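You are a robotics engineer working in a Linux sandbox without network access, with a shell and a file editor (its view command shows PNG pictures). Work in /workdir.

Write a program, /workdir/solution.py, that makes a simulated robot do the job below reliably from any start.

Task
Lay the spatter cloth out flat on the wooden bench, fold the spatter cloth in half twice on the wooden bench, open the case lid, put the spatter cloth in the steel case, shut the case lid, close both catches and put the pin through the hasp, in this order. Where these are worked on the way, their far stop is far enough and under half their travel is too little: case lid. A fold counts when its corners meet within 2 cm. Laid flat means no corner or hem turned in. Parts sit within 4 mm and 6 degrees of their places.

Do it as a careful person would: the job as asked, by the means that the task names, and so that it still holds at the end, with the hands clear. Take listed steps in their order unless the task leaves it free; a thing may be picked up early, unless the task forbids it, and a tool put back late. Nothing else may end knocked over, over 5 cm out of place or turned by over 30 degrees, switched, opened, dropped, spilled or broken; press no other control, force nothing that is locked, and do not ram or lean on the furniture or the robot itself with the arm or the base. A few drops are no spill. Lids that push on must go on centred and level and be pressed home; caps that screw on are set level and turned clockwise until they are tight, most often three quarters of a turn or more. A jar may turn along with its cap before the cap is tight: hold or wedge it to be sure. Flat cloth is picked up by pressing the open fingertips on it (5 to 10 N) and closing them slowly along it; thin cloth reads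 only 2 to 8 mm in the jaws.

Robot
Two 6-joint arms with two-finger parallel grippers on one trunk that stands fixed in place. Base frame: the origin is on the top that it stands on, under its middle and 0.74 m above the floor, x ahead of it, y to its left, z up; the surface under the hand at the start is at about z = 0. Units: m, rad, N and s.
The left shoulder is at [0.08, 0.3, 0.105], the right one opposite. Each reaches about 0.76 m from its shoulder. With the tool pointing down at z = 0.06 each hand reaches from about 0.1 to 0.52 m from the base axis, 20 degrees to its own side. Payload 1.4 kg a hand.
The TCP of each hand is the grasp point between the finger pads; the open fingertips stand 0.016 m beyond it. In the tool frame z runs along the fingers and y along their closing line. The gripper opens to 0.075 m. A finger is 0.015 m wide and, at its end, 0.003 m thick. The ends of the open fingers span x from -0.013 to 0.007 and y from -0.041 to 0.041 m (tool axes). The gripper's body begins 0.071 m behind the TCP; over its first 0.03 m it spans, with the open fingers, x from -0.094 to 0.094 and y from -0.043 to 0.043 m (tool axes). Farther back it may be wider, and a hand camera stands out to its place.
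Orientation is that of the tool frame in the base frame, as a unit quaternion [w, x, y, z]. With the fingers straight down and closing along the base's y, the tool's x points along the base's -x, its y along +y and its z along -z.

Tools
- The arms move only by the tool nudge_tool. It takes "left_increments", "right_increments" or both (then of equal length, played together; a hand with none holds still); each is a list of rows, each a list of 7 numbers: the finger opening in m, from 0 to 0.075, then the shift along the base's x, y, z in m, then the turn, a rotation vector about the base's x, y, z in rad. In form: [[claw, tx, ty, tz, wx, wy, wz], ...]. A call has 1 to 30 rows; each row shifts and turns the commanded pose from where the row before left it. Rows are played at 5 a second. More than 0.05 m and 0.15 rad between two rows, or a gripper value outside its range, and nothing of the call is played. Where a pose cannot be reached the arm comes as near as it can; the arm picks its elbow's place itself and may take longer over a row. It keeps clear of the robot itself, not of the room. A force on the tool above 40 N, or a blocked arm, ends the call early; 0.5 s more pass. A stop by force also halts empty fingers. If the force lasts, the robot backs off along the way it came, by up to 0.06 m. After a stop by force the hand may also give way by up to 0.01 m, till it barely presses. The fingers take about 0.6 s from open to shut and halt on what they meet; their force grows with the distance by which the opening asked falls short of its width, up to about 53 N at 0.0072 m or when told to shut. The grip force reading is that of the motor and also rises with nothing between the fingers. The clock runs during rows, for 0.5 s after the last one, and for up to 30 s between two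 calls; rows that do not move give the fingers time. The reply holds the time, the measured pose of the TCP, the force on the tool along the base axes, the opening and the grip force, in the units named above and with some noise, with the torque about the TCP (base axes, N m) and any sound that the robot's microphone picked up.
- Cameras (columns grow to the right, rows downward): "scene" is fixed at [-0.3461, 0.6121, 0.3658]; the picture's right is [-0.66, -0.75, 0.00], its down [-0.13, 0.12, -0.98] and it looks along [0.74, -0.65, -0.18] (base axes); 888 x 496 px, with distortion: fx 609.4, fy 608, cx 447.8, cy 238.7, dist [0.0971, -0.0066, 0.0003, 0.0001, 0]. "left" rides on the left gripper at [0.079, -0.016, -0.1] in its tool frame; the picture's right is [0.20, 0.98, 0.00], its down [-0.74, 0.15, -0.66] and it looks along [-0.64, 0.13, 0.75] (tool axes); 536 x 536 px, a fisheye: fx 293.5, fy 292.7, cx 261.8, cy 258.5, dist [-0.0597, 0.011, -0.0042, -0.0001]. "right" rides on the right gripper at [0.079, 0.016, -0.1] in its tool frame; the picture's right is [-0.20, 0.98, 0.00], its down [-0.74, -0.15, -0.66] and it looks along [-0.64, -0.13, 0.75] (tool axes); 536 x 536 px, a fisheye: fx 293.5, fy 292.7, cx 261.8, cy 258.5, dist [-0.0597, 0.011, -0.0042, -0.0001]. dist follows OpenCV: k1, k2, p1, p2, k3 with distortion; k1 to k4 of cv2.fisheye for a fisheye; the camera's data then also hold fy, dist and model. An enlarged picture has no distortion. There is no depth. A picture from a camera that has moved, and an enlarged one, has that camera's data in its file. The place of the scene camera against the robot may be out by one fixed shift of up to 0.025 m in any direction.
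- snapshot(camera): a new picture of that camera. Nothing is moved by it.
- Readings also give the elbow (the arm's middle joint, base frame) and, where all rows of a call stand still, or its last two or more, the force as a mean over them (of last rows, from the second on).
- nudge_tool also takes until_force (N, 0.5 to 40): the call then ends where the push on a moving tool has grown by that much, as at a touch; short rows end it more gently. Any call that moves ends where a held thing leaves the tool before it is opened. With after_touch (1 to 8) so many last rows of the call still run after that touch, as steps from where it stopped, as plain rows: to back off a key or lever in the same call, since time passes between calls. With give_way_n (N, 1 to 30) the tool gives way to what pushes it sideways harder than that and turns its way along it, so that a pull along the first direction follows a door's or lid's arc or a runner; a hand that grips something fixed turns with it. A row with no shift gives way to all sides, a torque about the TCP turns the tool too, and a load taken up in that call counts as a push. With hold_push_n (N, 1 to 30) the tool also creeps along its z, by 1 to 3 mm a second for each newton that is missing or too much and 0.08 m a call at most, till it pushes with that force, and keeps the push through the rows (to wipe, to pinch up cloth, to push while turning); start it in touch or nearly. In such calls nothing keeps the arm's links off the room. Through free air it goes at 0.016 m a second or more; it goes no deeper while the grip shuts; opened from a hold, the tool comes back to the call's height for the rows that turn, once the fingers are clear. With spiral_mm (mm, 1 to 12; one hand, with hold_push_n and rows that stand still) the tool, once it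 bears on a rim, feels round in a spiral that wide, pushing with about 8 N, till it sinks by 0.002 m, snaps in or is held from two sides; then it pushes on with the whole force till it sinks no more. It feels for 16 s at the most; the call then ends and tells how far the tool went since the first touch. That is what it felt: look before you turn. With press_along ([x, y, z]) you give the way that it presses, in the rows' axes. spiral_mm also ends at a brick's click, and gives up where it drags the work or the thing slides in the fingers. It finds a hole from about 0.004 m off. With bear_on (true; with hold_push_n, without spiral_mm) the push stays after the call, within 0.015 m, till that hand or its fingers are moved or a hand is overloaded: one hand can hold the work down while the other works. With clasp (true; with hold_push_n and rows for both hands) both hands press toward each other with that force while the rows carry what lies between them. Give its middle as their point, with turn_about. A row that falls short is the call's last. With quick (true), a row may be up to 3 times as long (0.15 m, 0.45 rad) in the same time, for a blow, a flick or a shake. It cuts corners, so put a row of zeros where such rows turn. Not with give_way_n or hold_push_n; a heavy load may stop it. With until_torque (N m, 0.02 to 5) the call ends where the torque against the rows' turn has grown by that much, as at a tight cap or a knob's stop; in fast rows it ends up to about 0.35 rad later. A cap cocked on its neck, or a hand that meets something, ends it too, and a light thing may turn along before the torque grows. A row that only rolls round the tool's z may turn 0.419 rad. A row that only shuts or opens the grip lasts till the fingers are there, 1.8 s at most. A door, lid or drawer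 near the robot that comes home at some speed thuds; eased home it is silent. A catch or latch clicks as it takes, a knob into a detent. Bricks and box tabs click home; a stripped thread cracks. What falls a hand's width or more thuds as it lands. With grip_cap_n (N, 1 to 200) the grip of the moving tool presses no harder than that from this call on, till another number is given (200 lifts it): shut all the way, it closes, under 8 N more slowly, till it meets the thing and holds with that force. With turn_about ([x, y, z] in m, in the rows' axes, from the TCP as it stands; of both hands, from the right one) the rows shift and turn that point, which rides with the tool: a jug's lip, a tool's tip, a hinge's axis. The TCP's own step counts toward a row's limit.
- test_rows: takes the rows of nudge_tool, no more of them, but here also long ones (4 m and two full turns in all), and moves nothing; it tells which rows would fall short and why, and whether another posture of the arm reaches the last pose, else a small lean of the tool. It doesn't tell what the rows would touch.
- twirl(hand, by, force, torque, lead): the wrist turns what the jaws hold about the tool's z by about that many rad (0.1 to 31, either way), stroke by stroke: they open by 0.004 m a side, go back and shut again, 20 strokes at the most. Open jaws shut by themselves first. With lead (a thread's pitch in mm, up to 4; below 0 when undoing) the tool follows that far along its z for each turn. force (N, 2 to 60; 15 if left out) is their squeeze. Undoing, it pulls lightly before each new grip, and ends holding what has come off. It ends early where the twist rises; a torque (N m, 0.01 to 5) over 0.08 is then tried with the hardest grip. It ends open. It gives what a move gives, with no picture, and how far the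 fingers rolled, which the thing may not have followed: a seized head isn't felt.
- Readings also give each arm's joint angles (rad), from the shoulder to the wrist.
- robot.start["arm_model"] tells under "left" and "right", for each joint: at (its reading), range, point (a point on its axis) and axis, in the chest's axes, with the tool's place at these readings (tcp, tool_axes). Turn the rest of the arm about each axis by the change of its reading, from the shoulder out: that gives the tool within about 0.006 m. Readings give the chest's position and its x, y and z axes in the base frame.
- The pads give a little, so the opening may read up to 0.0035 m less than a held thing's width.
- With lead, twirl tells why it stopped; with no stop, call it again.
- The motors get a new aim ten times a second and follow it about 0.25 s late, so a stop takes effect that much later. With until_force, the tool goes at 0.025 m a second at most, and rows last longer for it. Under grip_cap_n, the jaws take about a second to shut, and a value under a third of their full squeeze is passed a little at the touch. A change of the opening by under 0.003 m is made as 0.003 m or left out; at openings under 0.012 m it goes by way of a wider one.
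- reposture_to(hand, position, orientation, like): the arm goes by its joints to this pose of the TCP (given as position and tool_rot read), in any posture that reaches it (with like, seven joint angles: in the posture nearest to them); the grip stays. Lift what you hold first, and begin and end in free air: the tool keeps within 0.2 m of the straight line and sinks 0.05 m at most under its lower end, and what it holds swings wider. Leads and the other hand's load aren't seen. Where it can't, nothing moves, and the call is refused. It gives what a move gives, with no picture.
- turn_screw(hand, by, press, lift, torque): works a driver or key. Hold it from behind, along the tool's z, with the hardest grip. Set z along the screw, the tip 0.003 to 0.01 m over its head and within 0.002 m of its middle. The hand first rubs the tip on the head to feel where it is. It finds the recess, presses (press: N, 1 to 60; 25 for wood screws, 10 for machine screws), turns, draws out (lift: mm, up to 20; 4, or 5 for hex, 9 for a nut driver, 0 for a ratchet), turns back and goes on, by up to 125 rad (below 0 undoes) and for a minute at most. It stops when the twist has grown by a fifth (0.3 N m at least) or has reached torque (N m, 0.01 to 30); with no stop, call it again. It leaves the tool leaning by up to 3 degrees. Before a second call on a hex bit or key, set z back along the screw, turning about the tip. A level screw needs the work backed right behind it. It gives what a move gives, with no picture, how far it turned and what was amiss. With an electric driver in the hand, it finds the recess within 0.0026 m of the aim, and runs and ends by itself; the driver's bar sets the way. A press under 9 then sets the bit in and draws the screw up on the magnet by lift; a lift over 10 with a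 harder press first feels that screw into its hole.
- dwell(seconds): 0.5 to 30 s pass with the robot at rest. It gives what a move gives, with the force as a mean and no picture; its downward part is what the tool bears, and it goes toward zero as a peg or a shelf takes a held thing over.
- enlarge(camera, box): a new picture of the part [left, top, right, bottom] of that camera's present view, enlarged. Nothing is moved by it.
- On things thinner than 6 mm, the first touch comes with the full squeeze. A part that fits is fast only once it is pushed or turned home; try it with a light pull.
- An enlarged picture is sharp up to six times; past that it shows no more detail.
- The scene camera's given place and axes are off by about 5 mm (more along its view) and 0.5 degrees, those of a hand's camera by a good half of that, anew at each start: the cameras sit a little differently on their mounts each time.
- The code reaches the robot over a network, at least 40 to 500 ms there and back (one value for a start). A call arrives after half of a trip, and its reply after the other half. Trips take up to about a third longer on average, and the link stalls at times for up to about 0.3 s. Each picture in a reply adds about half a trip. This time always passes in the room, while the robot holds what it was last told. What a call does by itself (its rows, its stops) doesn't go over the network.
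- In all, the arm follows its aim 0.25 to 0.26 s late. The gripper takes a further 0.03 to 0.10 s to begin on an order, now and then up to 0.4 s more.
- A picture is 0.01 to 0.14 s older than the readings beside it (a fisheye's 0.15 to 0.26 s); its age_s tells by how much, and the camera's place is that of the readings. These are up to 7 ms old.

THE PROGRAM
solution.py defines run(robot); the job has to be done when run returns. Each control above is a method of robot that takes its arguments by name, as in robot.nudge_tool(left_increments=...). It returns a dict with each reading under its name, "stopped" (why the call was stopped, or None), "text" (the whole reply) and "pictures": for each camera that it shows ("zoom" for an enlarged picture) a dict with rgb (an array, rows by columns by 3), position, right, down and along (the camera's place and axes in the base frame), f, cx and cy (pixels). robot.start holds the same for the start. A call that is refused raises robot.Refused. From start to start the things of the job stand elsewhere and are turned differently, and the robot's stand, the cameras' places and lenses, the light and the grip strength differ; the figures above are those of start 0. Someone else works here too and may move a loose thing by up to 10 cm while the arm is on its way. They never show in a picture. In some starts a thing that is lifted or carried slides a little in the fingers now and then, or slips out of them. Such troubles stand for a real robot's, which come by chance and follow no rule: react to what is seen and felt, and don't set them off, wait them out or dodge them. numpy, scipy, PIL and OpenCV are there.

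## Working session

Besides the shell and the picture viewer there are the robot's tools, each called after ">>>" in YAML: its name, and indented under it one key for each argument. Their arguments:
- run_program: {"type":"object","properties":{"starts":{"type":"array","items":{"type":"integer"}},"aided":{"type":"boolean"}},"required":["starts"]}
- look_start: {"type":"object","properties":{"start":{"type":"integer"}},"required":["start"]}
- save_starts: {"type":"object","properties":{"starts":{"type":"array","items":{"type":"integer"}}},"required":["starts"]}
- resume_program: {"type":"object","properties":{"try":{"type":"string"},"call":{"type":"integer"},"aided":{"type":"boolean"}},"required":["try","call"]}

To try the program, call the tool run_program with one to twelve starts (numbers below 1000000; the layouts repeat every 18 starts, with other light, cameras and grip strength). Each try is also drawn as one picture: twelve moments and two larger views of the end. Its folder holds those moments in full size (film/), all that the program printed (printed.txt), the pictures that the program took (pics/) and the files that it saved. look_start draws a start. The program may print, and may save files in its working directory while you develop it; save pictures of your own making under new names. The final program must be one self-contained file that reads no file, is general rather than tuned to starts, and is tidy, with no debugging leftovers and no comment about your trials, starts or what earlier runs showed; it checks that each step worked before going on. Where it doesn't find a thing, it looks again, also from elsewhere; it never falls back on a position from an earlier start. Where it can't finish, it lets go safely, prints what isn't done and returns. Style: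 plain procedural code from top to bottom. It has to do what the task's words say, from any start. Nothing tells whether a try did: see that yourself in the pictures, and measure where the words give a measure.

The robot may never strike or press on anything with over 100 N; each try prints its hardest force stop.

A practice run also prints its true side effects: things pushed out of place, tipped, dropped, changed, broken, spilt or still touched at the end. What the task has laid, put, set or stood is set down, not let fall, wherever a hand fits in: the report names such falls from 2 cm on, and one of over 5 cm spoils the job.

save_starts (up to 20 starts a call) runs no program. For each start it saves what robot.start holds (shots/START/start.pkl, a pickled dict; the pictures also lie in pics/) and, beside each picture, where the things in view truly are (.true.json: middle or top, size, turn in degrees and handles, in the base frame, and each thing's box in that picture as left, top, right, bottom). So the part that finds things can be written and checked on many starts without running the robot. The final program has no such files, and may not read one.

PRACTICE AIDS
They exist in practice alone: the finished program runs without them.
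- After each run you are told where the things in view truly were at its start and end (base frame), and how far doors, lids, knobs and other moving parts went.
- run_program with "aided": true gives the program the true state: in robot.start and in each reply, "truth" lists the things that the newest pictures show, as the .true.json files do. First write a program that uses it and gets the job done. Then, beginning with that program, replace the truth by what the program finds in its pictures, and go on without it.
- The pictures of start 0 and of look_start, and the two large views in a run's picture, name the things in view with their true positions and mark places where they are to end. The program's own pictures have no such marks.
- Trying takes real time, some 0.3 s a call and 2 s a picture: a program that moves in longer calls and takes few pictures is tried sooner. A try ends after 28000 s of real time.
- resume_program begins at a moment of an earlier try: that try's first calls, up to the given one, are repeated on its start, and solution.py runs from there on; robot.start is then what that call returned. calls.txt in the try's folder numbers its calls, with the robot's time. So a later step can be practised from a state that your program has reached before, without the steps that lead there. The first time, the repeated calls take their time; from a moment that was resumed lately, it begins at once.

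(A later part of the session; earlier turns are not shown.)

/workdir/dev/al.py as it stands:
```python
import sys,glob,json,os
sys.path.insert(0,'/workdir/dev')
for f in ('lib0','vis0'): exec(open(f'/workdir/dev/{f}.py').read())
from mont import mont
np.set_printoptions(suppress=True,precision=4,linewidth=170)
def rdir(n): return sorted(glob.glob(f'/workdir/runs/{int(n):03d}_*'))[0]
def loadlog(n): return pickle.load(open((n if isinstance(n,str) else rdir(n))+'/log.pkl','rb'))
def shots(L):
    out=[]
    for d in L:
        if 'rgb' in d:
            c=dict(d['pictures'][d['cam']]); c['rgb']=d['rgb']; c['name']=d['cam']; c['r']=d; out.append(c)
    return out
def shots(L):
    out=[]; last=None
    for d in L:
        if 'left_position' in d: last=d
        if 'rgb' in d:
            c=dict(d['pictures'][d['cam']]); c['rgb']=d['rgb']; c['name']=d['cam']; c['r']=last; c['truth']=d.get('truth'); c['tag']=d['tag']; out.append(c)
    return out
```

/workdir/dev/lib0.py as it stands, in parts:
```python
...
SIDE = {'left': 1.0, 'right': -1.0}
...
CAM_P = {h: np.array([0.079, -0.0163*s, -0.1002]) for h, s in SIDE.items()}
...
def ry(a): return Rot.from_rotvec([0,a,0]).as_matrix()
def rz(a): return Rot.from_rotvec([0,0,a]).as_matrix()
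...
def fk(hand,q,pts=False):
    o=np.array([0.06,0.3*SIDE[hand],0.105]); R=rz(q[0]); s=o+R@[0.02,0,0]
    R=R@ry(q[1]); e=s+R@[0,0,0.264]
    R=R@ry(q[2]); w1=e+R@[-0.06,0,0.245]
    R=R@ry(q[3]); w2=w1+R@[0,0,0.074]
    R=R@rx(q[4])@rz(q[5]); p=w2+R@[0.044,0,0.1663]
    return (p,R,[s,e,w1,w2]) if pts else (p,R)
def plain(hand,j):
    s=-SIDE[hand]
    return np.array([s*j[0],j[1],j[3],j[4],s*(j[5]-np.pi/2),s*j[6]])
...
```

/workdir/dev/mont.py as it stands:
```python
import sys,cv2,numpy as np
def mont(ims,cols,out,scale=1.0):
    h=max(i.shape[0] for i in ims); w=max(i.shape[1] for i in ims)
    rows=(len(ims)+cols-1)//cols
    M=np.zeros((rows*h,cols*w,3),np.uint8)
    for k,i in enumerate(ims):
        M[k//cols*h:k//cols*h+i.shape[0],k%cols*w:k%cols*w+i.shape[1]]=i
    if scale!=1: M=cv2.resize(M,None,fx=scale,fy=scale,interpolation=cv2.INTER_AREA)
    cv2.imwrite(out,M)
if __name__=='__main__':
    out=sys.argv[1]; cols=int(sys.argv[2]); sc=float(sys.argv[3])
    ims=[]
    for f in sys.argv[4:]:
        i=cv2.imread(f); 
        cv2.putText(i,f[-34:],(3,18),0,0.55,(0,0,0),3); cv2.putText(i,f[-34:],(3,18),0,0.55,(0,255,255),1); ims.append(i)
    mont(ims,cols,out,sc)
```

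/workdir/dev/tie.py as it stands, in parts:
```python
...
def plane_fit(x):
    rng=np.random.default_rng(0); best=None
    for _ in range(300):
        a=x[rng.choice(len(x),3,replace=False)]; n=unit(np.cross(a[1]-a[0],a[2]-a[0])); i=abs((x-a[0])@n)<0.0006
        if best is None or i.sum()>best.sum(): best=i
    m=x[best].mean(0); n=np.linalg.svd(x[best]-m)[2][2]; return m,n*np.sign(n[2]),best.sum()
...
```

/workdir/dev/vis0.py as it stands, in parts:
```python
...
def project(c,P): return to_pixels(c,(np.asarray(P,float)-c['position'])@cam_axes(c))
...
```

>>> run_program:
  starts: [0,2,7]
  aided: true

```text
start 0: the program ran to its end; ended at 48 s after 30 calls; force stops 0; side effects: none; picture: runs/007_start0/film.png
truly, at the start (base frame, m): spatter cloth middle [0.361, -0.178, 0.016], its own corners [[0.397, -0.097, 0.001], [0.461, -0.24, 0.001], [0.394, -0.152, 0.048], [0.254, -0.112, 0.001]], 30% lying open; wooden bench top [0.295, 0.2, 0.0], turned 90.0 degrees; case lid middle [0.37, 0.088, 0.054], turned to -0.0 degrees (shut 0.0, open 102.0); steel case top [0.37, 0.095, 0.004], turned 0.0 degrees; locking pin middle [0.114, 0.11, 0.008], turned 70.0 degrees; bracket rib middle [0.435, 0.34, 0.041], turned -90.0 degrees; clamp nut middle [0.345, 0.332, 0.022], turned -90.0 degrees; clamp strap middle [0.375, 0.39, 0.025], turned -90.0 degrees; clamp nut middle [0.27, 0.332, 0.022], turned -90.0 degrees; clamp strap middle [0.375, 0.446, 0.025], turned -90.0 degrees; box leaflet middle [0.589, -0.31, 0.133], turned -90.0 degrees; heel pin middle [0.26, 0.39, 0.025], turned -90.0 degrees; stop pin middle [0.2, 0.334, 0.035], turned -90.0 degrees; heel pin middle [0.26, 0.446, 0.025], turned -90.0 degrees; tee weld sample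 middle [0.295, -0.465, 0.022], turned -90.0 degrees; steel case middle [0.356, 0.083, 0.025], turned 0.0 degrees
truly, at the end (base frame, m): spatter cloth middle [0.34, -0.24, 0.01], its own corners [[0.243, -0.276, 0.001], [0.273, -0.145, 0.001], [0.185, -0.267, 0.001], [0.462, -0.384, 0.022]], 47% lying open; wooden bench top [0.295, 0.2, 0.0], turned 90.0 degrees; case lid middle [0.37, 0.088, 0.054], turned to -0.0 degrees (shut 0.0, open 102.0); steel case top [0.37, 0.095, 0.004], turned 0.0 degrees; locking pin middle [0.114, 0.11, 0.008], turned 70.0 degrees; butt weld sample middle [0.21, -0.439, 0.018], turned -90.0 degrees; steel case middle [0.356, 0.083, 0.025], turned 0.0 degrees; near case catch middle [0.3, -0.053, 0.03], turned to 50.0 degrees (shut 0.0, open 50.0); tee weld sample middle [0.295, -0.465, 0.022], turned -90.0 degrees; lap weld sample middle [0.21, -0.502, 0.018], turned -90.0 degrees; stop pin middle [0.2, 0.334, 0.035], turned -90.0 degrees; clamp nut middle [0.27, 0.332, 0.022], turned -90.0 degrees; far case catch middle [0.44, -0.053, 0.03], turned to 50.0 degrees (shut 0.0, open 50.0); clamp nut middle [0.345, 0.332, 0.022], turned -90.0 degrees; pipe weld sample middle [0.21, -0.568, 0.022], turned -90.0 degrees; stop pin middle [0.2, 0.39, 0.035], turned -90.0 degrees
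truly, parts that move: case lid turns from 0 (shut) to 102 (open) degrees: -0 at the start, -0 to -0 on the way, -0 at the end; near case catch turns from 0 (shut) to 50 (open) degrees: 50 at the start, 50 to 50 on the way, 50 at the end; far case catch turns from 0 (shut) to 50 (open) degrees: 50 at the start, 50 to 50 on the way, 50 at the end

start 2: the program ran to its end; ended at 39 s after 30 calls; force stops 0; side effects: none; picture: runs/007_start2/film.png
truly, at the start (base frame, m): spatter cloth middle [0.256, -0.228, 0.018], its own corners [[0.28, -0.148, 0.001], [0.352, -0.274, 0.001], [0.302, -0.223, 0.034], [0.147, -0.174, 0.001]], 28% lying open; wooden bench top [0.245, 0.2, 0.0], turned 90.0 degrees; case lid middle [0.32, 0.088, 0.054], turned to -0.0 degrees (shut 0.0, open 102.0); steel case top [0.32, 0.095, 0.004], turned 0.0 degrees; locking pin middle [0.157, -0.052, 0.008], turned -169.0 degrees; bracket rib middle [0.385, 0.34, 0.041], turned -90.0 degrees; box leaflet middle [0.539, -0.31, 0.133], turned -90.0 degrees; clamp nut middle [0.295, 0.332, 0.022], turned -90.0 degrees; clamp strap middle [0.325, 0.39, 0.025], turned -90.0 degrees; clamp strap middle [0.325, 0.446, 0.025], turned -90.0 degrees; clamp nut middle [0.22, 0.332, 0.022], turned -90.0 degrees; heel pin middle [0.21, 0.39, 0.025], turned -90.0 degrees; steel case middle [0.306, 0.083, 0.025], turned 0.0 degrees; tee weld sample middle [0.245, -0.465, 0.022], turned -90.0 degrees; heel pin middle [0.21, 0.446, 0.025], turned -90.0 degrees; far case catch middle [0.39, -0.053, 0.03], turned to 50.0 degrees (shut 0.0, open 50.0)
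truly, at the end (base frame, m): spatter cloth middle [0.258, -0.228, 0.018], its own corners [[0.28, -0.148, 0.001], [0.356, -0.275, 0.001], [0.303, -0.223, 0.034], [0.147, -0.174, 0.001]], 28% lying open; wooden bench top [0.245, 0.2, 0.0], turned 90.0 degrees; case lid middle [0.32, 0.088, 0.054], turned to -0.0 degrees (shut 0.0, open 102.0); steel case top [0.32, 0.095, 0.004], turned 0.0 degrees; locking pin middle [0.157, -0.052, 0.008], turned -169.0 degrees; steel case middle [0.306, 0.083, 0.025], turned 0.0 degrees; near case catch middle [0.25, -0.053, 0.03], turned to 50.0 degrees (shut 0.0, open 50.0); far case catch middle [0.39, -0.053, 0.03], turned to 50.0 degrees (shut 0.0, open 50.0); clamp nut middle [0.22, 0.332, 0.022], turned -90.0 degrees; stop pin middle [0.15, 0.334, 0.035], turned -90.0 degrees; clamp nut middle [0.295, 0.332, 0.022], turned -90.0 degrees; bracket rib middle [0.385, 0.34, 0.041], turned -90.0 degrees; heel pin middle [0.21, 0.39, 0.025], turned -90.0 degrees; stop pin middle [0.15, 0.39, 0.035], turned -90.0 degrees; clamp strap middle [0.325, 0.39, 0.025], turned -90.0 degrees; heel pin middle [0.21, 0.446, 0.025], turned -90.0 degrees
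truly, parts that move: case lid turns from 0 (shut) to 102 (open) degrees: -0 at the start, -0 to -0 on the way, -0 at the end; far case catch turns from 0 (shut) to 50 (open) degrees: 50 at the start, 50 to 50 on the way, 50 at the end; near case catch turns from 0 (shut) to 50 (open) degrees: 50 at the start, 50 to 50 on the way, 50 at the end

start 7: the program crashed; ended at 41 s after 29 calls; force stops 0; side effects: lab box leaflet is still touched; spatter cloth is still touched; picture: runs/007_start7/film.png
truly, at the start (base frame, m): spatter cloth middle [0.381, -0.283, 0.021], its own corners [[0.446, -0.232, 0.002], [0.417, -0.383, 0.001], [0.398, -0.347, 0.066], [0.313, -0.163, 0.004]], 28% lying open; wooden bench top [0.345, 0.15, 0.0], turned 90.0 degrees; case lid middle [0.42, 0.038, 0.054], turned to -0.0 degrees (shut 0.0, open 102.0); steel case top [0.42, 0.045, 0.004], turned 0.0 degrees; locking pin middle [0.248, 0.154, 0.008], turned 152.0 degrees; clamp nut middle [0.395, 0.282, 0.022], turned -90.0 degrees; clamp strap middle [0.425, 0.34, 0.025], turned -90.0 degrees; bracket rib middle [0.485, 0.29, 0.041], turned -90.0 degrees; clamp nut middle [0.32, 0.282, 0.022], turned -90.0 degrees; heel pin middle [0.31, 0.34, 0.025], turned -90.0 degrees; clamp strap middle [0.425, 0.396, 0.025], turned -90.0 degrees; heel pin middle [0.31, 0.396, 0.025], turned -90.0 degrees; stop pin middle [0.25, 0.284, 0.035], turned -90.0 degrees; stop pin middle [0.25, 0.34, 0.035], turned -90.0 degrees; stop pin middle [0.25, 0.396, 0.035], turned -90.0 degrees; near case catch middle [0.35, -0.103, 0.03], turned to 50.0 degrees (shut 0.0, open 50.0)
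truly, at the end (base frame, m): spatter cloth middle [0.399, -0.312, 0.012], its own corners [[0.481, -0.267, 0.001], [0.291, -0.254, 0.002], [0.31, -0.268, 0.019], [0.515, -0.374, 0.045]], 39% lying open; wooden bench top [0.345, 0.15, 0.0], turned 90.0 degrees; case lid middle [0.42, 0.038, 0.054], turned to -0.0 degrees (shut 0.0, open 102.0); locking pin middle [0.248, 0.154, 0.008], turned 152.0 degrees; box leaflet middle [0.654, -0.366, 0.133], turned -90.0 degrees; tee weld sample middle [0.345, -0.515, 0.022], turned -90.0 degrees; corner weld sample middle [0.345, -0.595, 0.022], turned -90.0 degrees; butt weld sample middle [0.26, -0.489, 0.018], turned -90.0 degrees; near case catch middle [0.35, -0.103, 0.03], turned to 50.0 degrees (shut 0.0, open 50.0); steel case middle [0.406, 0.033, 0.025], turned 0.0 degrees; far case catch middle [0.49, -0.103, 0.03], turned to 50.0 degrees (shut 0.0, open 50.0); lap weld sample middle [0.26, -0.552, 0.018], turned -90.0 degrees; stop pin middle [0.25, 0.284, 0.035], turned -90.0 degrees; clamp nut middle [0.32, 0.282, 0.022], turned -90.0 degrees; pipe weld sample middle [0.26, -0.618, 0.022], turned -90.0 degrees; stop pin middle [0.25, 0.34, 0.035], turned -90.0 degrees
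truly, parts that move: case lid turns from 0 (shut) to 102 (open) degrees: -0 at the start, -0 to -0 on the way, -0 at the end; near case catch turns from 0 (shut) to 50 (open) degrees: 50 at the start, 50 to 50 on the way, 50 at the end; far case catch turns from 0 (shut) to 50 (open) degrees: 50 at the start, 50 to 50 on the way, 50 at the end
Traceback (most recent call last):
  File "solution.py", line 196, in run
    try: main(robot)
         ~~~~^^^^^^^
  File "solution.py", line 225, in main
    fingers(['right'],[0.04,0.04,0.04]); go('right',S.aim['right'][0]+[-0.03,0,0.1],grip=0.075)
                                         ~~^^^^^^^^^^^^^^^^^^^^^^^^^^^^^^^^^^^^^^^^^^^^^^^^^^^^
  File "solution.py", line 152, in go
    def go(h,p,R=None,**kw): return move({h:[(np.array(p,float),S.aim[h][1] if R is None else R)]},**kw)
                                    ~~~~^^^^^^^^^^^^^^^^^^^^^^^^^^^^^^^^^^^^^^^^^^^^^^^^^^^^^^^^^^^^^^^^
  File "solution.py", line 136, in move
    qs={h:q_for(h,*goals[h][k]) for h in goals}; m=n
          ~~~~~^^^^^^^^^^^^^^^^
  File "solution.py", line 111, in q_for
    q=ik(h,np.asarray(p,float)-S.cal[h][6:9],R); return q-S.cal[h][:6]
                                                        ~^~~~~~~~~~~~~
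TypeError: unsupported operand type(s) for -: 'NoneType' and 'float'
```

```bash
cd /workdir; cat runs/007_start0/log.txt 2>/dev/null || ls runs; python3 dev/mont.py dev/a.png 4 0.85 $(ls runs/00[67]_start0/pics/*.png | grep -v 000_ | grep -v scene)
```

```text
[1 t=3 w=3] watch left at [0.2215, 0.0962, 0.2205] lag [1.7, 1.5, 0.7] F [-0.3, 1.3, -0.9] w 0.075 0.1 
[2 t=3 w=4] look left  [[0.397, -0.097, 0.001], [0.461, -0.24, 0.001], [0.394, -0.152, 0.048], [0.254, -0.112, 0.001]] 0.3 0.048
[3 t=5 w=6] back right at [0.3209, -0.2958, 0.1543] lag [3.7, 0.8, -0.9] F [1.7, 0.1, 1.5] w 0.075 0 
[4 t=7 w=9] above right at [0.2765, -0.1223, 0.091] lag [-0.4, -0.1, 4.7] F [-0.5, -0.8, 0.0] w 0.035 0.1 
[5 t=9 w=11] near right at [0.2769, -0.1208, 0.0323] lag [0.3, 1.6, 4.5] F [-0.2, -1.1, 0.6] w 0.035 0 
[6 t=10 w=14] trim right at [0.2763, -0.1225, 0.0277] lag [-0.4, 1.5, 3.8] F [-0.5, -0.5, 1.2] w 0.035 0.1 
[7 t=10 w=17] look right before [[0.397, -0.096, 0.001], [0.461, -0.24, 0.001], [0.394, -0.151, 0.047], [0.254, -0.112, 0.001]] 0.3 0.048
[8 t=11 w=21] low right at [0.2769, -0.1216, 0.0237] lag [0.1, 1.4, 3.8] F [0.1, -0.4, 1.1] w 0.035 0 
[9 t=13 w=26] press right at [0.2772, -0.1205, 0.0156] lag [0.5, 1.9, -4.8] F [0.4, 0.6, 7.7] w 0.035 0 
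[10 t=13 w=28] look right pressed [[0.397, -0.096, 0.001], [0.461, -0.24, 0.001], [0.393, -0.151, 0.047], [0.254, -0.112, 0.0]] 0.3 0.048
[11 t=18 w=41] close right at [0.2788, -0.1226, 0.0154] lag [1.7, 0.1, -4.5] F [1.0, -0.2, 8.1] w 0.0019 53.1 
[12 t=18 w=45] look right shut [[0.394, -0.097, 0.001], [0.461, -0.24, 0.001], [0.39, -0.147, 0.032], [0.263, -0.122, 0.001]] 0.3 0.048
[13 t=20 w=51] lift right at [0.2745, -0.1255, 0.045] lag [-2.5, -3.2, -20.9] F [-1.1, -0.4, -0.7] w 0.0019 53.5 
[14 t=20 w=53] look right lift [[0.392, -0.099, 0.001], [0.461, -0.24, 0.001], [0.389, -0.149, 0.032], [0.266, -0.13, 0.017]] 0.31 0.055
[15 t=23 w=65] lift right at [0.3191, -0.2339, 0.1342] lag [-1.9, 0.7, -22.0] F [-0.9, 0.2, -0.7] w 0.0019 52.9 
[16 t=23 w=67] look right lift [[0.388, -0.11, 0.001], [0.461, -0.24, 0.001], [0.376, -0.183, 0.034], [0.315, -0.226, 0.106]] 0.25 0.133
[17 t=23 w=70] look left  [[0.388, -0.11, 0.001], [0.461, -0.24, 0.001], [0.376, -0.183, 0.034], [0.315, -0.226, 0.106]] 0.25 0.133
[18 t=27 w=80] lift right at [0.3066, -0.2362, 0.2903] lag [-2.7, -1.0, -21.9] F [0.4, -0.3, 0.9] w 0.0019 52.7 
[19 t=27 w=82] look left  [[0.262, -0.282, 0.053], [0.456, -0.248, 0.001], [0.227, -0.262, 0.008], [0.324, -0.228, 0.267]] 0.18 0.292
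[20 t=30 w=90] lift right at [0.303, -0.2354, 0.4317] lag [-2.0, -0.7, -23.8] F [-0.1, -0.1, -1.9] w 0.0019 53.3 
[21 t=30 w=92] look left  [[0.247, -0.26, 0.214], [0.389, -0.243, 0.048], [0.267, -0.246, 0.138], [0.33, -0.227, 0.421]] 0.17 0.444
[22 t=30 w=95] look right  [[0.251, -0.241, 0.213], [0.374, -0.238, 0.046], [0.265, -0.251, 0.139], [0.33, -0.227, 0.421]] 0.15 0.444
[23 t=30 w=98] look scene  [[0.244, -0.237, 0.215], [0.376, -0.241, 0.046], [0.264, -0.247, 0.139], [0.33, -0.227, 0.421]] 0.16 0.444
[24 t=39 w=116] lay right at [0.3815, -0.2899, 0.0833] lag [-5.1, -0.2, -16.1] F [-2.3, 0.3, 0.8] w 0.0019 53.1 
[25 t=41 w=124] lay right at [0.4595, -0.3527, 0.0301] lag [-3.8, 2.4, -0.8] F [-2.3, 1.4, 3.0] w 0.0019 52.8 
[26 t=41 w=126] look left  [[0.243, -0.276, 0.001], [0.273, -0.145, 0.001], [0.185, -0.267, 0.001], [0.453, -0.335, 0.014]] 0.44 0.052
[27 t=43 w=131] grip right at [0.457, -0.3517, 0.028] lag [-5.9, 3.1, -2.4] F [-3.3, 1.4, 1.9] w 0.0398 0 
[28 t=44 w=134]  right at [0.4347, -0.3543, 0.0985] lag [0.5, 1.0, -33.0] F [2.5, -0.4, -0.4] w 0.0749 0 
[29 t=48 w=137]  right at [0.1603, -0.2649, 0.1761] lag [1.3, -1.4, -25.5] F [0.9, -0.4, 1.8] w 0.0749 0 
[30 t=48 w=139] look right  [[0.243, -0.276, 0.001], [0.273, -0.145, 0.001], [0.185, -0.267, 0.001], [0.462, -0.384, 0.022]] 0.47 0.052
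```

View /workdir/dev/a.png

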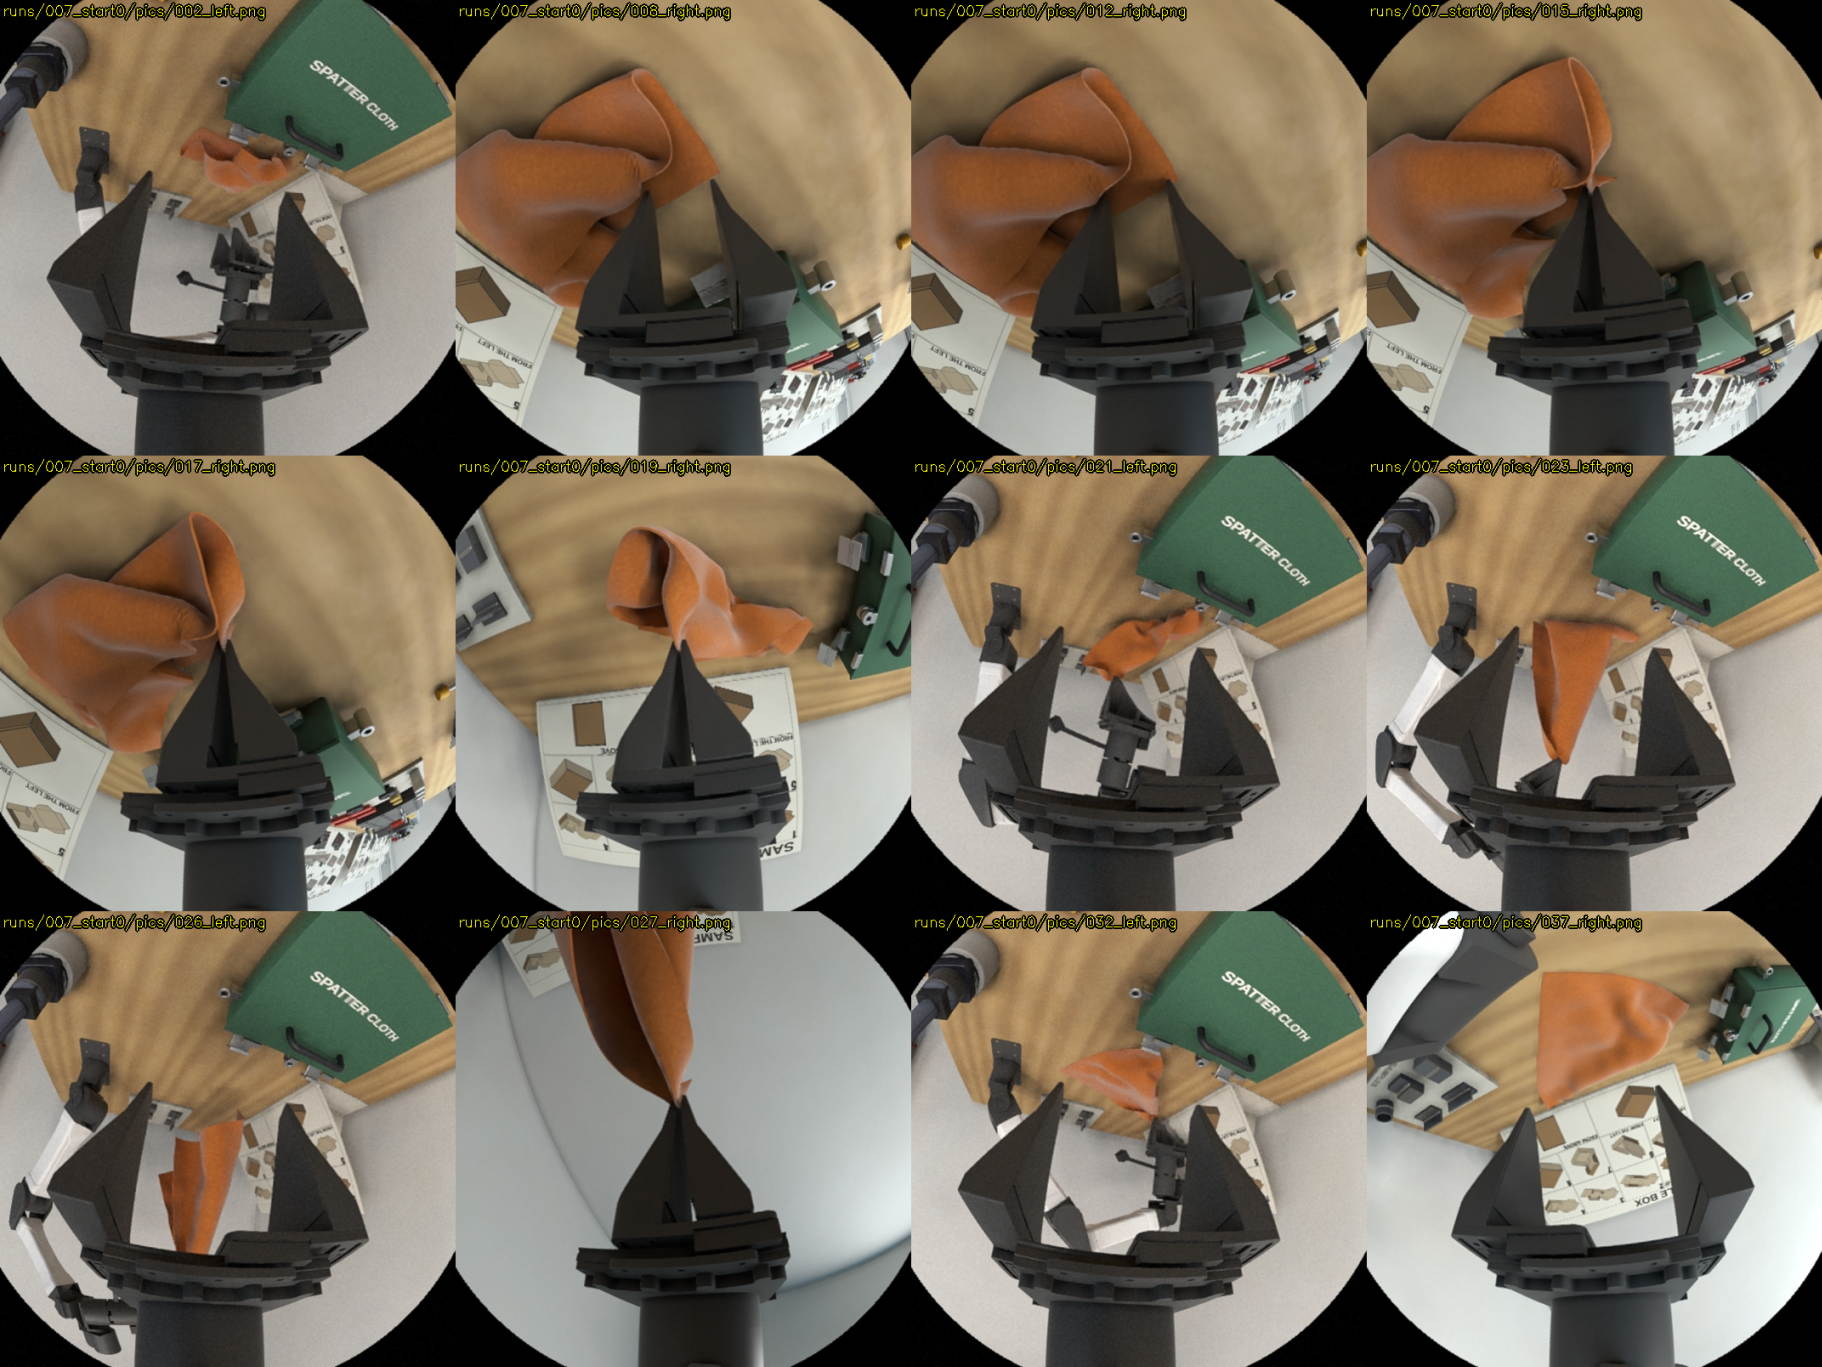

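```bash
cd /workdir; sed -n '7,14p' runs/007_start2/log.txt; sed -n '9,30p' runs/007_start7/log.txt | cut -c1-170; python3 dev/mont.py dev/a.png 4 0.85 $(ls runs/007_start2/pics/*.png | grep -v 000_ | grep -v scene | sed -n '2,5p') $(ls runs/007_start7/pics/*.png | grep -v 000_ | grep -v scene | sed -n '2,4p;6p;8,11p')
```

```text
[7 t=8 w=12] look right before [[0.28, -0.148, 0.001], [0.352, -0.274, 0.001], [0.302, -0.223, 0.034], [0.147, -0.174, 0.001]] 0.28 0.053
[8 t=9 w=13] low right at [0.3335, -0.2645, 0.0236] lag [1.3, -0.1, 3.9] F [-0.5, -0.4, 0.7] w 0.0351 0.1 
[9 t=11 w=17] press right at [0.335, -0.2644, 0.0122] lag [2.6, -0.0, -7.5] F [0.0, 0.0, 5.3] w 0.0351 0 
[10 t=11 w=19] look right pressed [[0.28, -0.148, 0.001], [0.352, -0.274, 0.001], [0.302, -0.223, 0.034], [0.147, -0.174, 0.001]] 0.28 0.053
[11 t=19 w=37] close right at [0.3343, -0.2648, 0.0118] lag [2.1, -0.2, -7.9] F [-0.2, -0.3, 8.0] w 0 2.7 
[12 t=19 w=39] look right shut [[0.28, -0.148, 0.001], [0.353, -0.272, 0.001], [0.303, -0.223, 0.034], [0.147, -0.174, 0.001]] 0.27 0.053
[13 t=21 w=42] lift right at [0.3303, -0.2649, 0.0432] lag [-1.9, -0.5, -23.5] F [0.7, -0.6, -0.6] w 0 0.1 
[14 t=21 w=44] look right lift [[0.28, -0.148, 0.001], [0.356, -0.275, 0.001], [0.303, -0.223, 0.034], [0.147, -0.174, 0.001]] 0.28 0.053
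[9 t=11 w=20] look right before [[0.447, -0.232, 0.002], [0.417, -0.383, 0.001], [0.412, -0.336, 0.063], [0.313, -0.164, 0.009]] 0.28 0.063
[10 t=12 w=22] low right at [0.3281, -0.1877, 0.0243] lag [1.8, 0.1, 4.6] F [0.6, 0.1, 0.8] w 0.0351 0 
[11 t=14 w=27] press right at [0.3284, -0.187, 0.0138] lag [1.7, 0.3, -5.9] F [-0.3, -0.8, 5.5] w 0.0351 0 
[12 t=14 w=29] look right pressed [[0.448, -0.232, 0.002], [0.417, -0.383, 0.001], [0.419, -0.332, 0.055], [0.312, -0.164, 0.001]] 0.28 0.056
[13 t=17 w=39] close right at [0.3276, -0.1855, 0.0135] lag [0.7, 2.0, -6.4] F [-0.5, -0.5, 7.6] w 0.002 37.7 
[14 t=17 w=42] look right shut [[0.449, -0.232, 0.002], [0.417, -0.383, 0.001], [0.416, -0.33, 0.052], [0.323, -0.161, 0.017]] 0.27 0.054
[15 t=19 w=48] lift right at [0.3248, -0.1867, 0.0433] lag [-1.8, 0.3, -22.8] F [-0.2, -0.7, -1.4] w 0.002 37.8 
[16 t=19 w=50] look right lift [[0.464, -0.223, 0.001], [0.417, -0.383, 0.001], [0.416, -0.327, 0.05], [0.315, -0.162, 0.046]] 0.3 0.05
[17 t=22 w=62] lift right at [0.3697, -0.2853, 0.1369] lag [-0.9, -0.6, -19.2] F [0.5, 0.8, -1.5] w 0.002 37.6 
[18 t=22 w=64] look right lift [[0.462, -0.23, 0.001], [0.417, -0.383, 0.001], [0.427, -0.345, 0.003], [0.344, -0.284, 0.136]] 0.18 0.139
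[19 t=22 w=66] look left  [[0.462, -0.23, 0.001], [0.417, -0.383, 0.001], [0.427, -0.345, 0.003], [0.344, -0.284, 0.136]] 0.18 0.139
[20 t=25 w=75] lift right at [0.3594, -0.2849, 0.2912] lag [0.1, -0.1, -20.9] F [-0.1, -0.4, 0.4] w 0.002 38 
[21 t=25 w=78] look left  [[0.391, -0.337, 0.084], [0.436, -0.358, 0.001], [0.44, -0.343, 0.039], [0.343, -0.28, 0.273]] 0.15 0.308
[22 t=28 w=89] lift right at [0.3554, -0.2867, 0.4304] lag [0.6, -1.4, -25.5] F [0.2, -0.6, -1.1] w 0.002 37.9 
[23 t=28 w=91] look left  [[0.391, -0.347, 0.242], [0.382, -0.244, 0.078], [0.448, -0.33, 0.192], [0.348, -0.282, 0.408]] 0.16 0.453
[24 t=28 w=93] look right  [[0.384, -0.347, 0.242], [0.384, -0.251, 0.078], [0.447, -0.324, 0.192], [0.348, -0.282, 0.408]] 0.16 0.454
[25 t=28 w=95] look scene  [[0.384, -0.347, 0.242], [0.386, -0.253, 0.078], [0.454, -0.319, 0.194], [0.348, -0.282, 0.408]] 0.16 0.454
[26 t=36 w=113] lay right at [0.4048, -0.3141, 0.1061] lag [-1.1, 0.7, -18.4] F [-3.5, -0.2, -0.8] w 0.002 38.2 
[27 t=38 w=121] lay right at [0.5132, -0.3983, 0.0344] lag [0.1, 6.4, 3.3] F [-5.8, 2.5, 3.8] w 0.002 38.2 
[28 t=38 w=123] look left  [[0.481, -0.267, 0.001], [0.291, -0.254, 0.002], [0.31, -0.269, 0.019], [0.487, -0.399, 0.036]] 0.38 0.042
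[29 t=41 w=130] grip right at [0.5086, -0.3965, 0.0332] lag [-4.4, 9.3, 1.7] F [-0.4, -0.2, 1.1] w 0.0398 0.1 
```

View /workdir/dev/a.png

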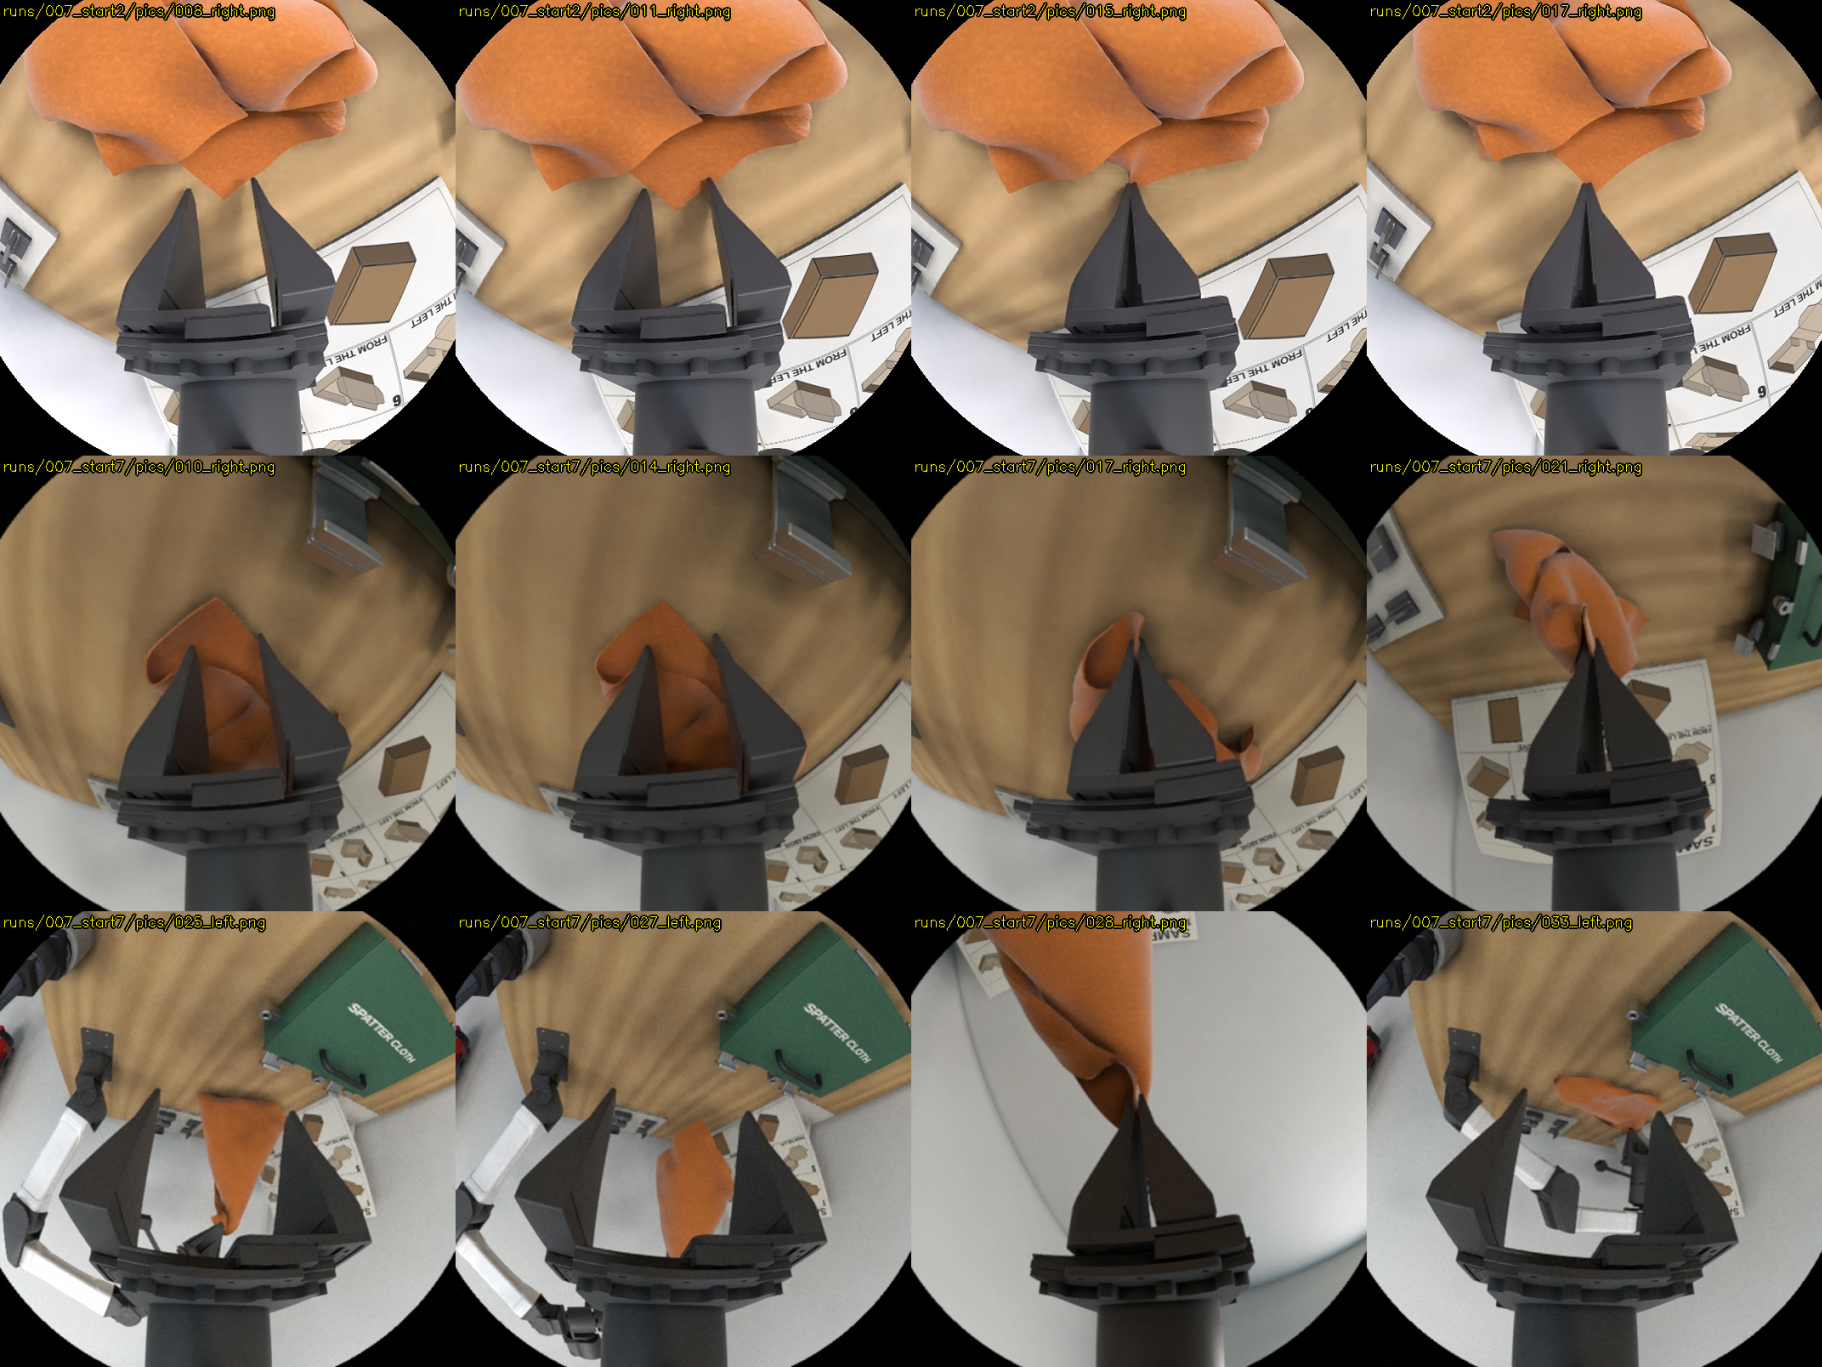

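```bash
cd /workdir
python3 - <<'E'
exec(open('/workdir/dev/tie.py').read().split('for s in sys.argv')[0])
s='2'
cs,P,R,X,K,C=pickle.load(open(f'/workdir/dev/ba{s}.pkl','rb')); x=pickle.load(open(f'/workdir/dev/tie{s}.pkl','rb'))
G=Rot.from_rotvec(x[3:6]).as_matrix(); X=(X-x[:3])@G*0.112/x[7]+[0,0,0.054]
for k in (2,3):
    m,n,c=plane_fit(X[K==k]); print(m,n,c,'foot',m[0]+m[2]*n[2]/n[0],'slope dx/dz',-n[2]/n[0])
b=X[K==1]; print(np.histogram(b[:,2],bins=np.arange(-0.01,0.02,0.001)))
E
cat > dev/body.py <<'E'

def body(hand,p,R,q,grip):
    """spheres (x, y, z, radius) that cover the arm"""
    _,_,(s,e,w1,w2)=fk(hand,q,True)
    h=grip/2; y=CAM_P[hand][1]
    T=np.array([[x,sg*(h+d),z,r] for sg in (1,-1) for x,d,z,r in ((-0.002,0.002,0.006,0.005),(-0.012,0.005,-0.012,0.011),(-0.028,0.012,-0.034,0.017),(-0.05,0.014,-0.058,0.022))]
      +[[x,yy,-0.08,0.02] for x in (-0.076,-0.044,-0.015) for yy in (-0.032,0.032)]
      +[[-0.044,0,-0.11,0.034],[-0.044,0,-0.15,0.034],[0.03,y/2,-0.11,0.01],[0.085,y,-0.104,0.02]])
    out=[np.c_[p+T[:,:3]@R.T,T[:,3]]]
    F=rz(q[0])@ry(q[1]+q[2]+q[3])
    out.append([[*(w2+F@[-0.065,0,-0.005]),0.04],[*(w2+F@[-0.03,0,-0.04]),0.035],[*w1,0.045],[*e,0.05]])
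    F=rz(q[0])@ry(q[1]+q[2])
    out.append([[*(e+F@[-0.06,0,t]),0.035] for t in (0.05,0.1,0.15,0.2)]+[[*(s+(e-s)*t),0.037] for t in (0,0.2,0.4,0.6,0.8)]+[[0.06,0.3*SIDE[hand],0.05,0.045]])
    return np.vstack(out)
E
python3 - <<'E'
exec(open('/workdir/dev/al.py').read()); exec(open('/workdir/dev/body.py').read())
ims=[]
for s in (15,0):
    d=pickle.load(open(f'shots/{s}/start.pkl','rb')); c=d['pictures']['scene']; im=cv2.resize(c['rgb'][...,::-1],None,fx=1.6,fy=1.6)
    im=(255*(im/255.)**0.6).astype(np.uint8)
    for h in ['left']:
        q=plain(h,d[h+'_joint angles']); p,R=fk(h,q)
        for b in body(h,p,R,q,0.075):
            u=project(c,b[:3])*1.6; r=b[3]*c['f']*1.6/((b[:3]-c['position'])@c['along'])
            cv2.circle(im,tuple(u.round().astype(int)),int(r),(0,255,0),1)
    ims.append(im[50:,:950] if s==15 else im[50:,200:800])
cv2.imwrite('dev/a.png',np.hstack(ims))
E
```

```text
[ 0.2112 -0.3225  0.1596] [-0.8657  0.0018  0.5006] 477 foot 0.11886369215328325 slope dx/dz 0.5783284247749734
[0.1831 0.4309 0.1271] [-0.8654  0.0021  0.5011] 44 foot 0.10952963886085132 slope dx/dz 0.5790508964306159
(array([ 0,  0,  1,  0,  0,  0,  1,  0,  3, 11,  9, 10,  1,  2,  2,  2,  2,  2,  5,  4,  1,  3,  2,  4,  4,  2,  3,  2,  3]), array([-0.01 , -0.009, -0.008, -0.007, -0.006, -0.005, -0.004, -0.003, -0.002, -0.001, -0.   ,  0.001,  0.002,  0.003,  0.004,  0.005,  0.006,  0.007,  0.008,  0.009,
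        0.01 ,  0.011,  0.012,  0.013,  0.014,  0.015,  0.016,  0.017,  0.018,  0.019]))
```

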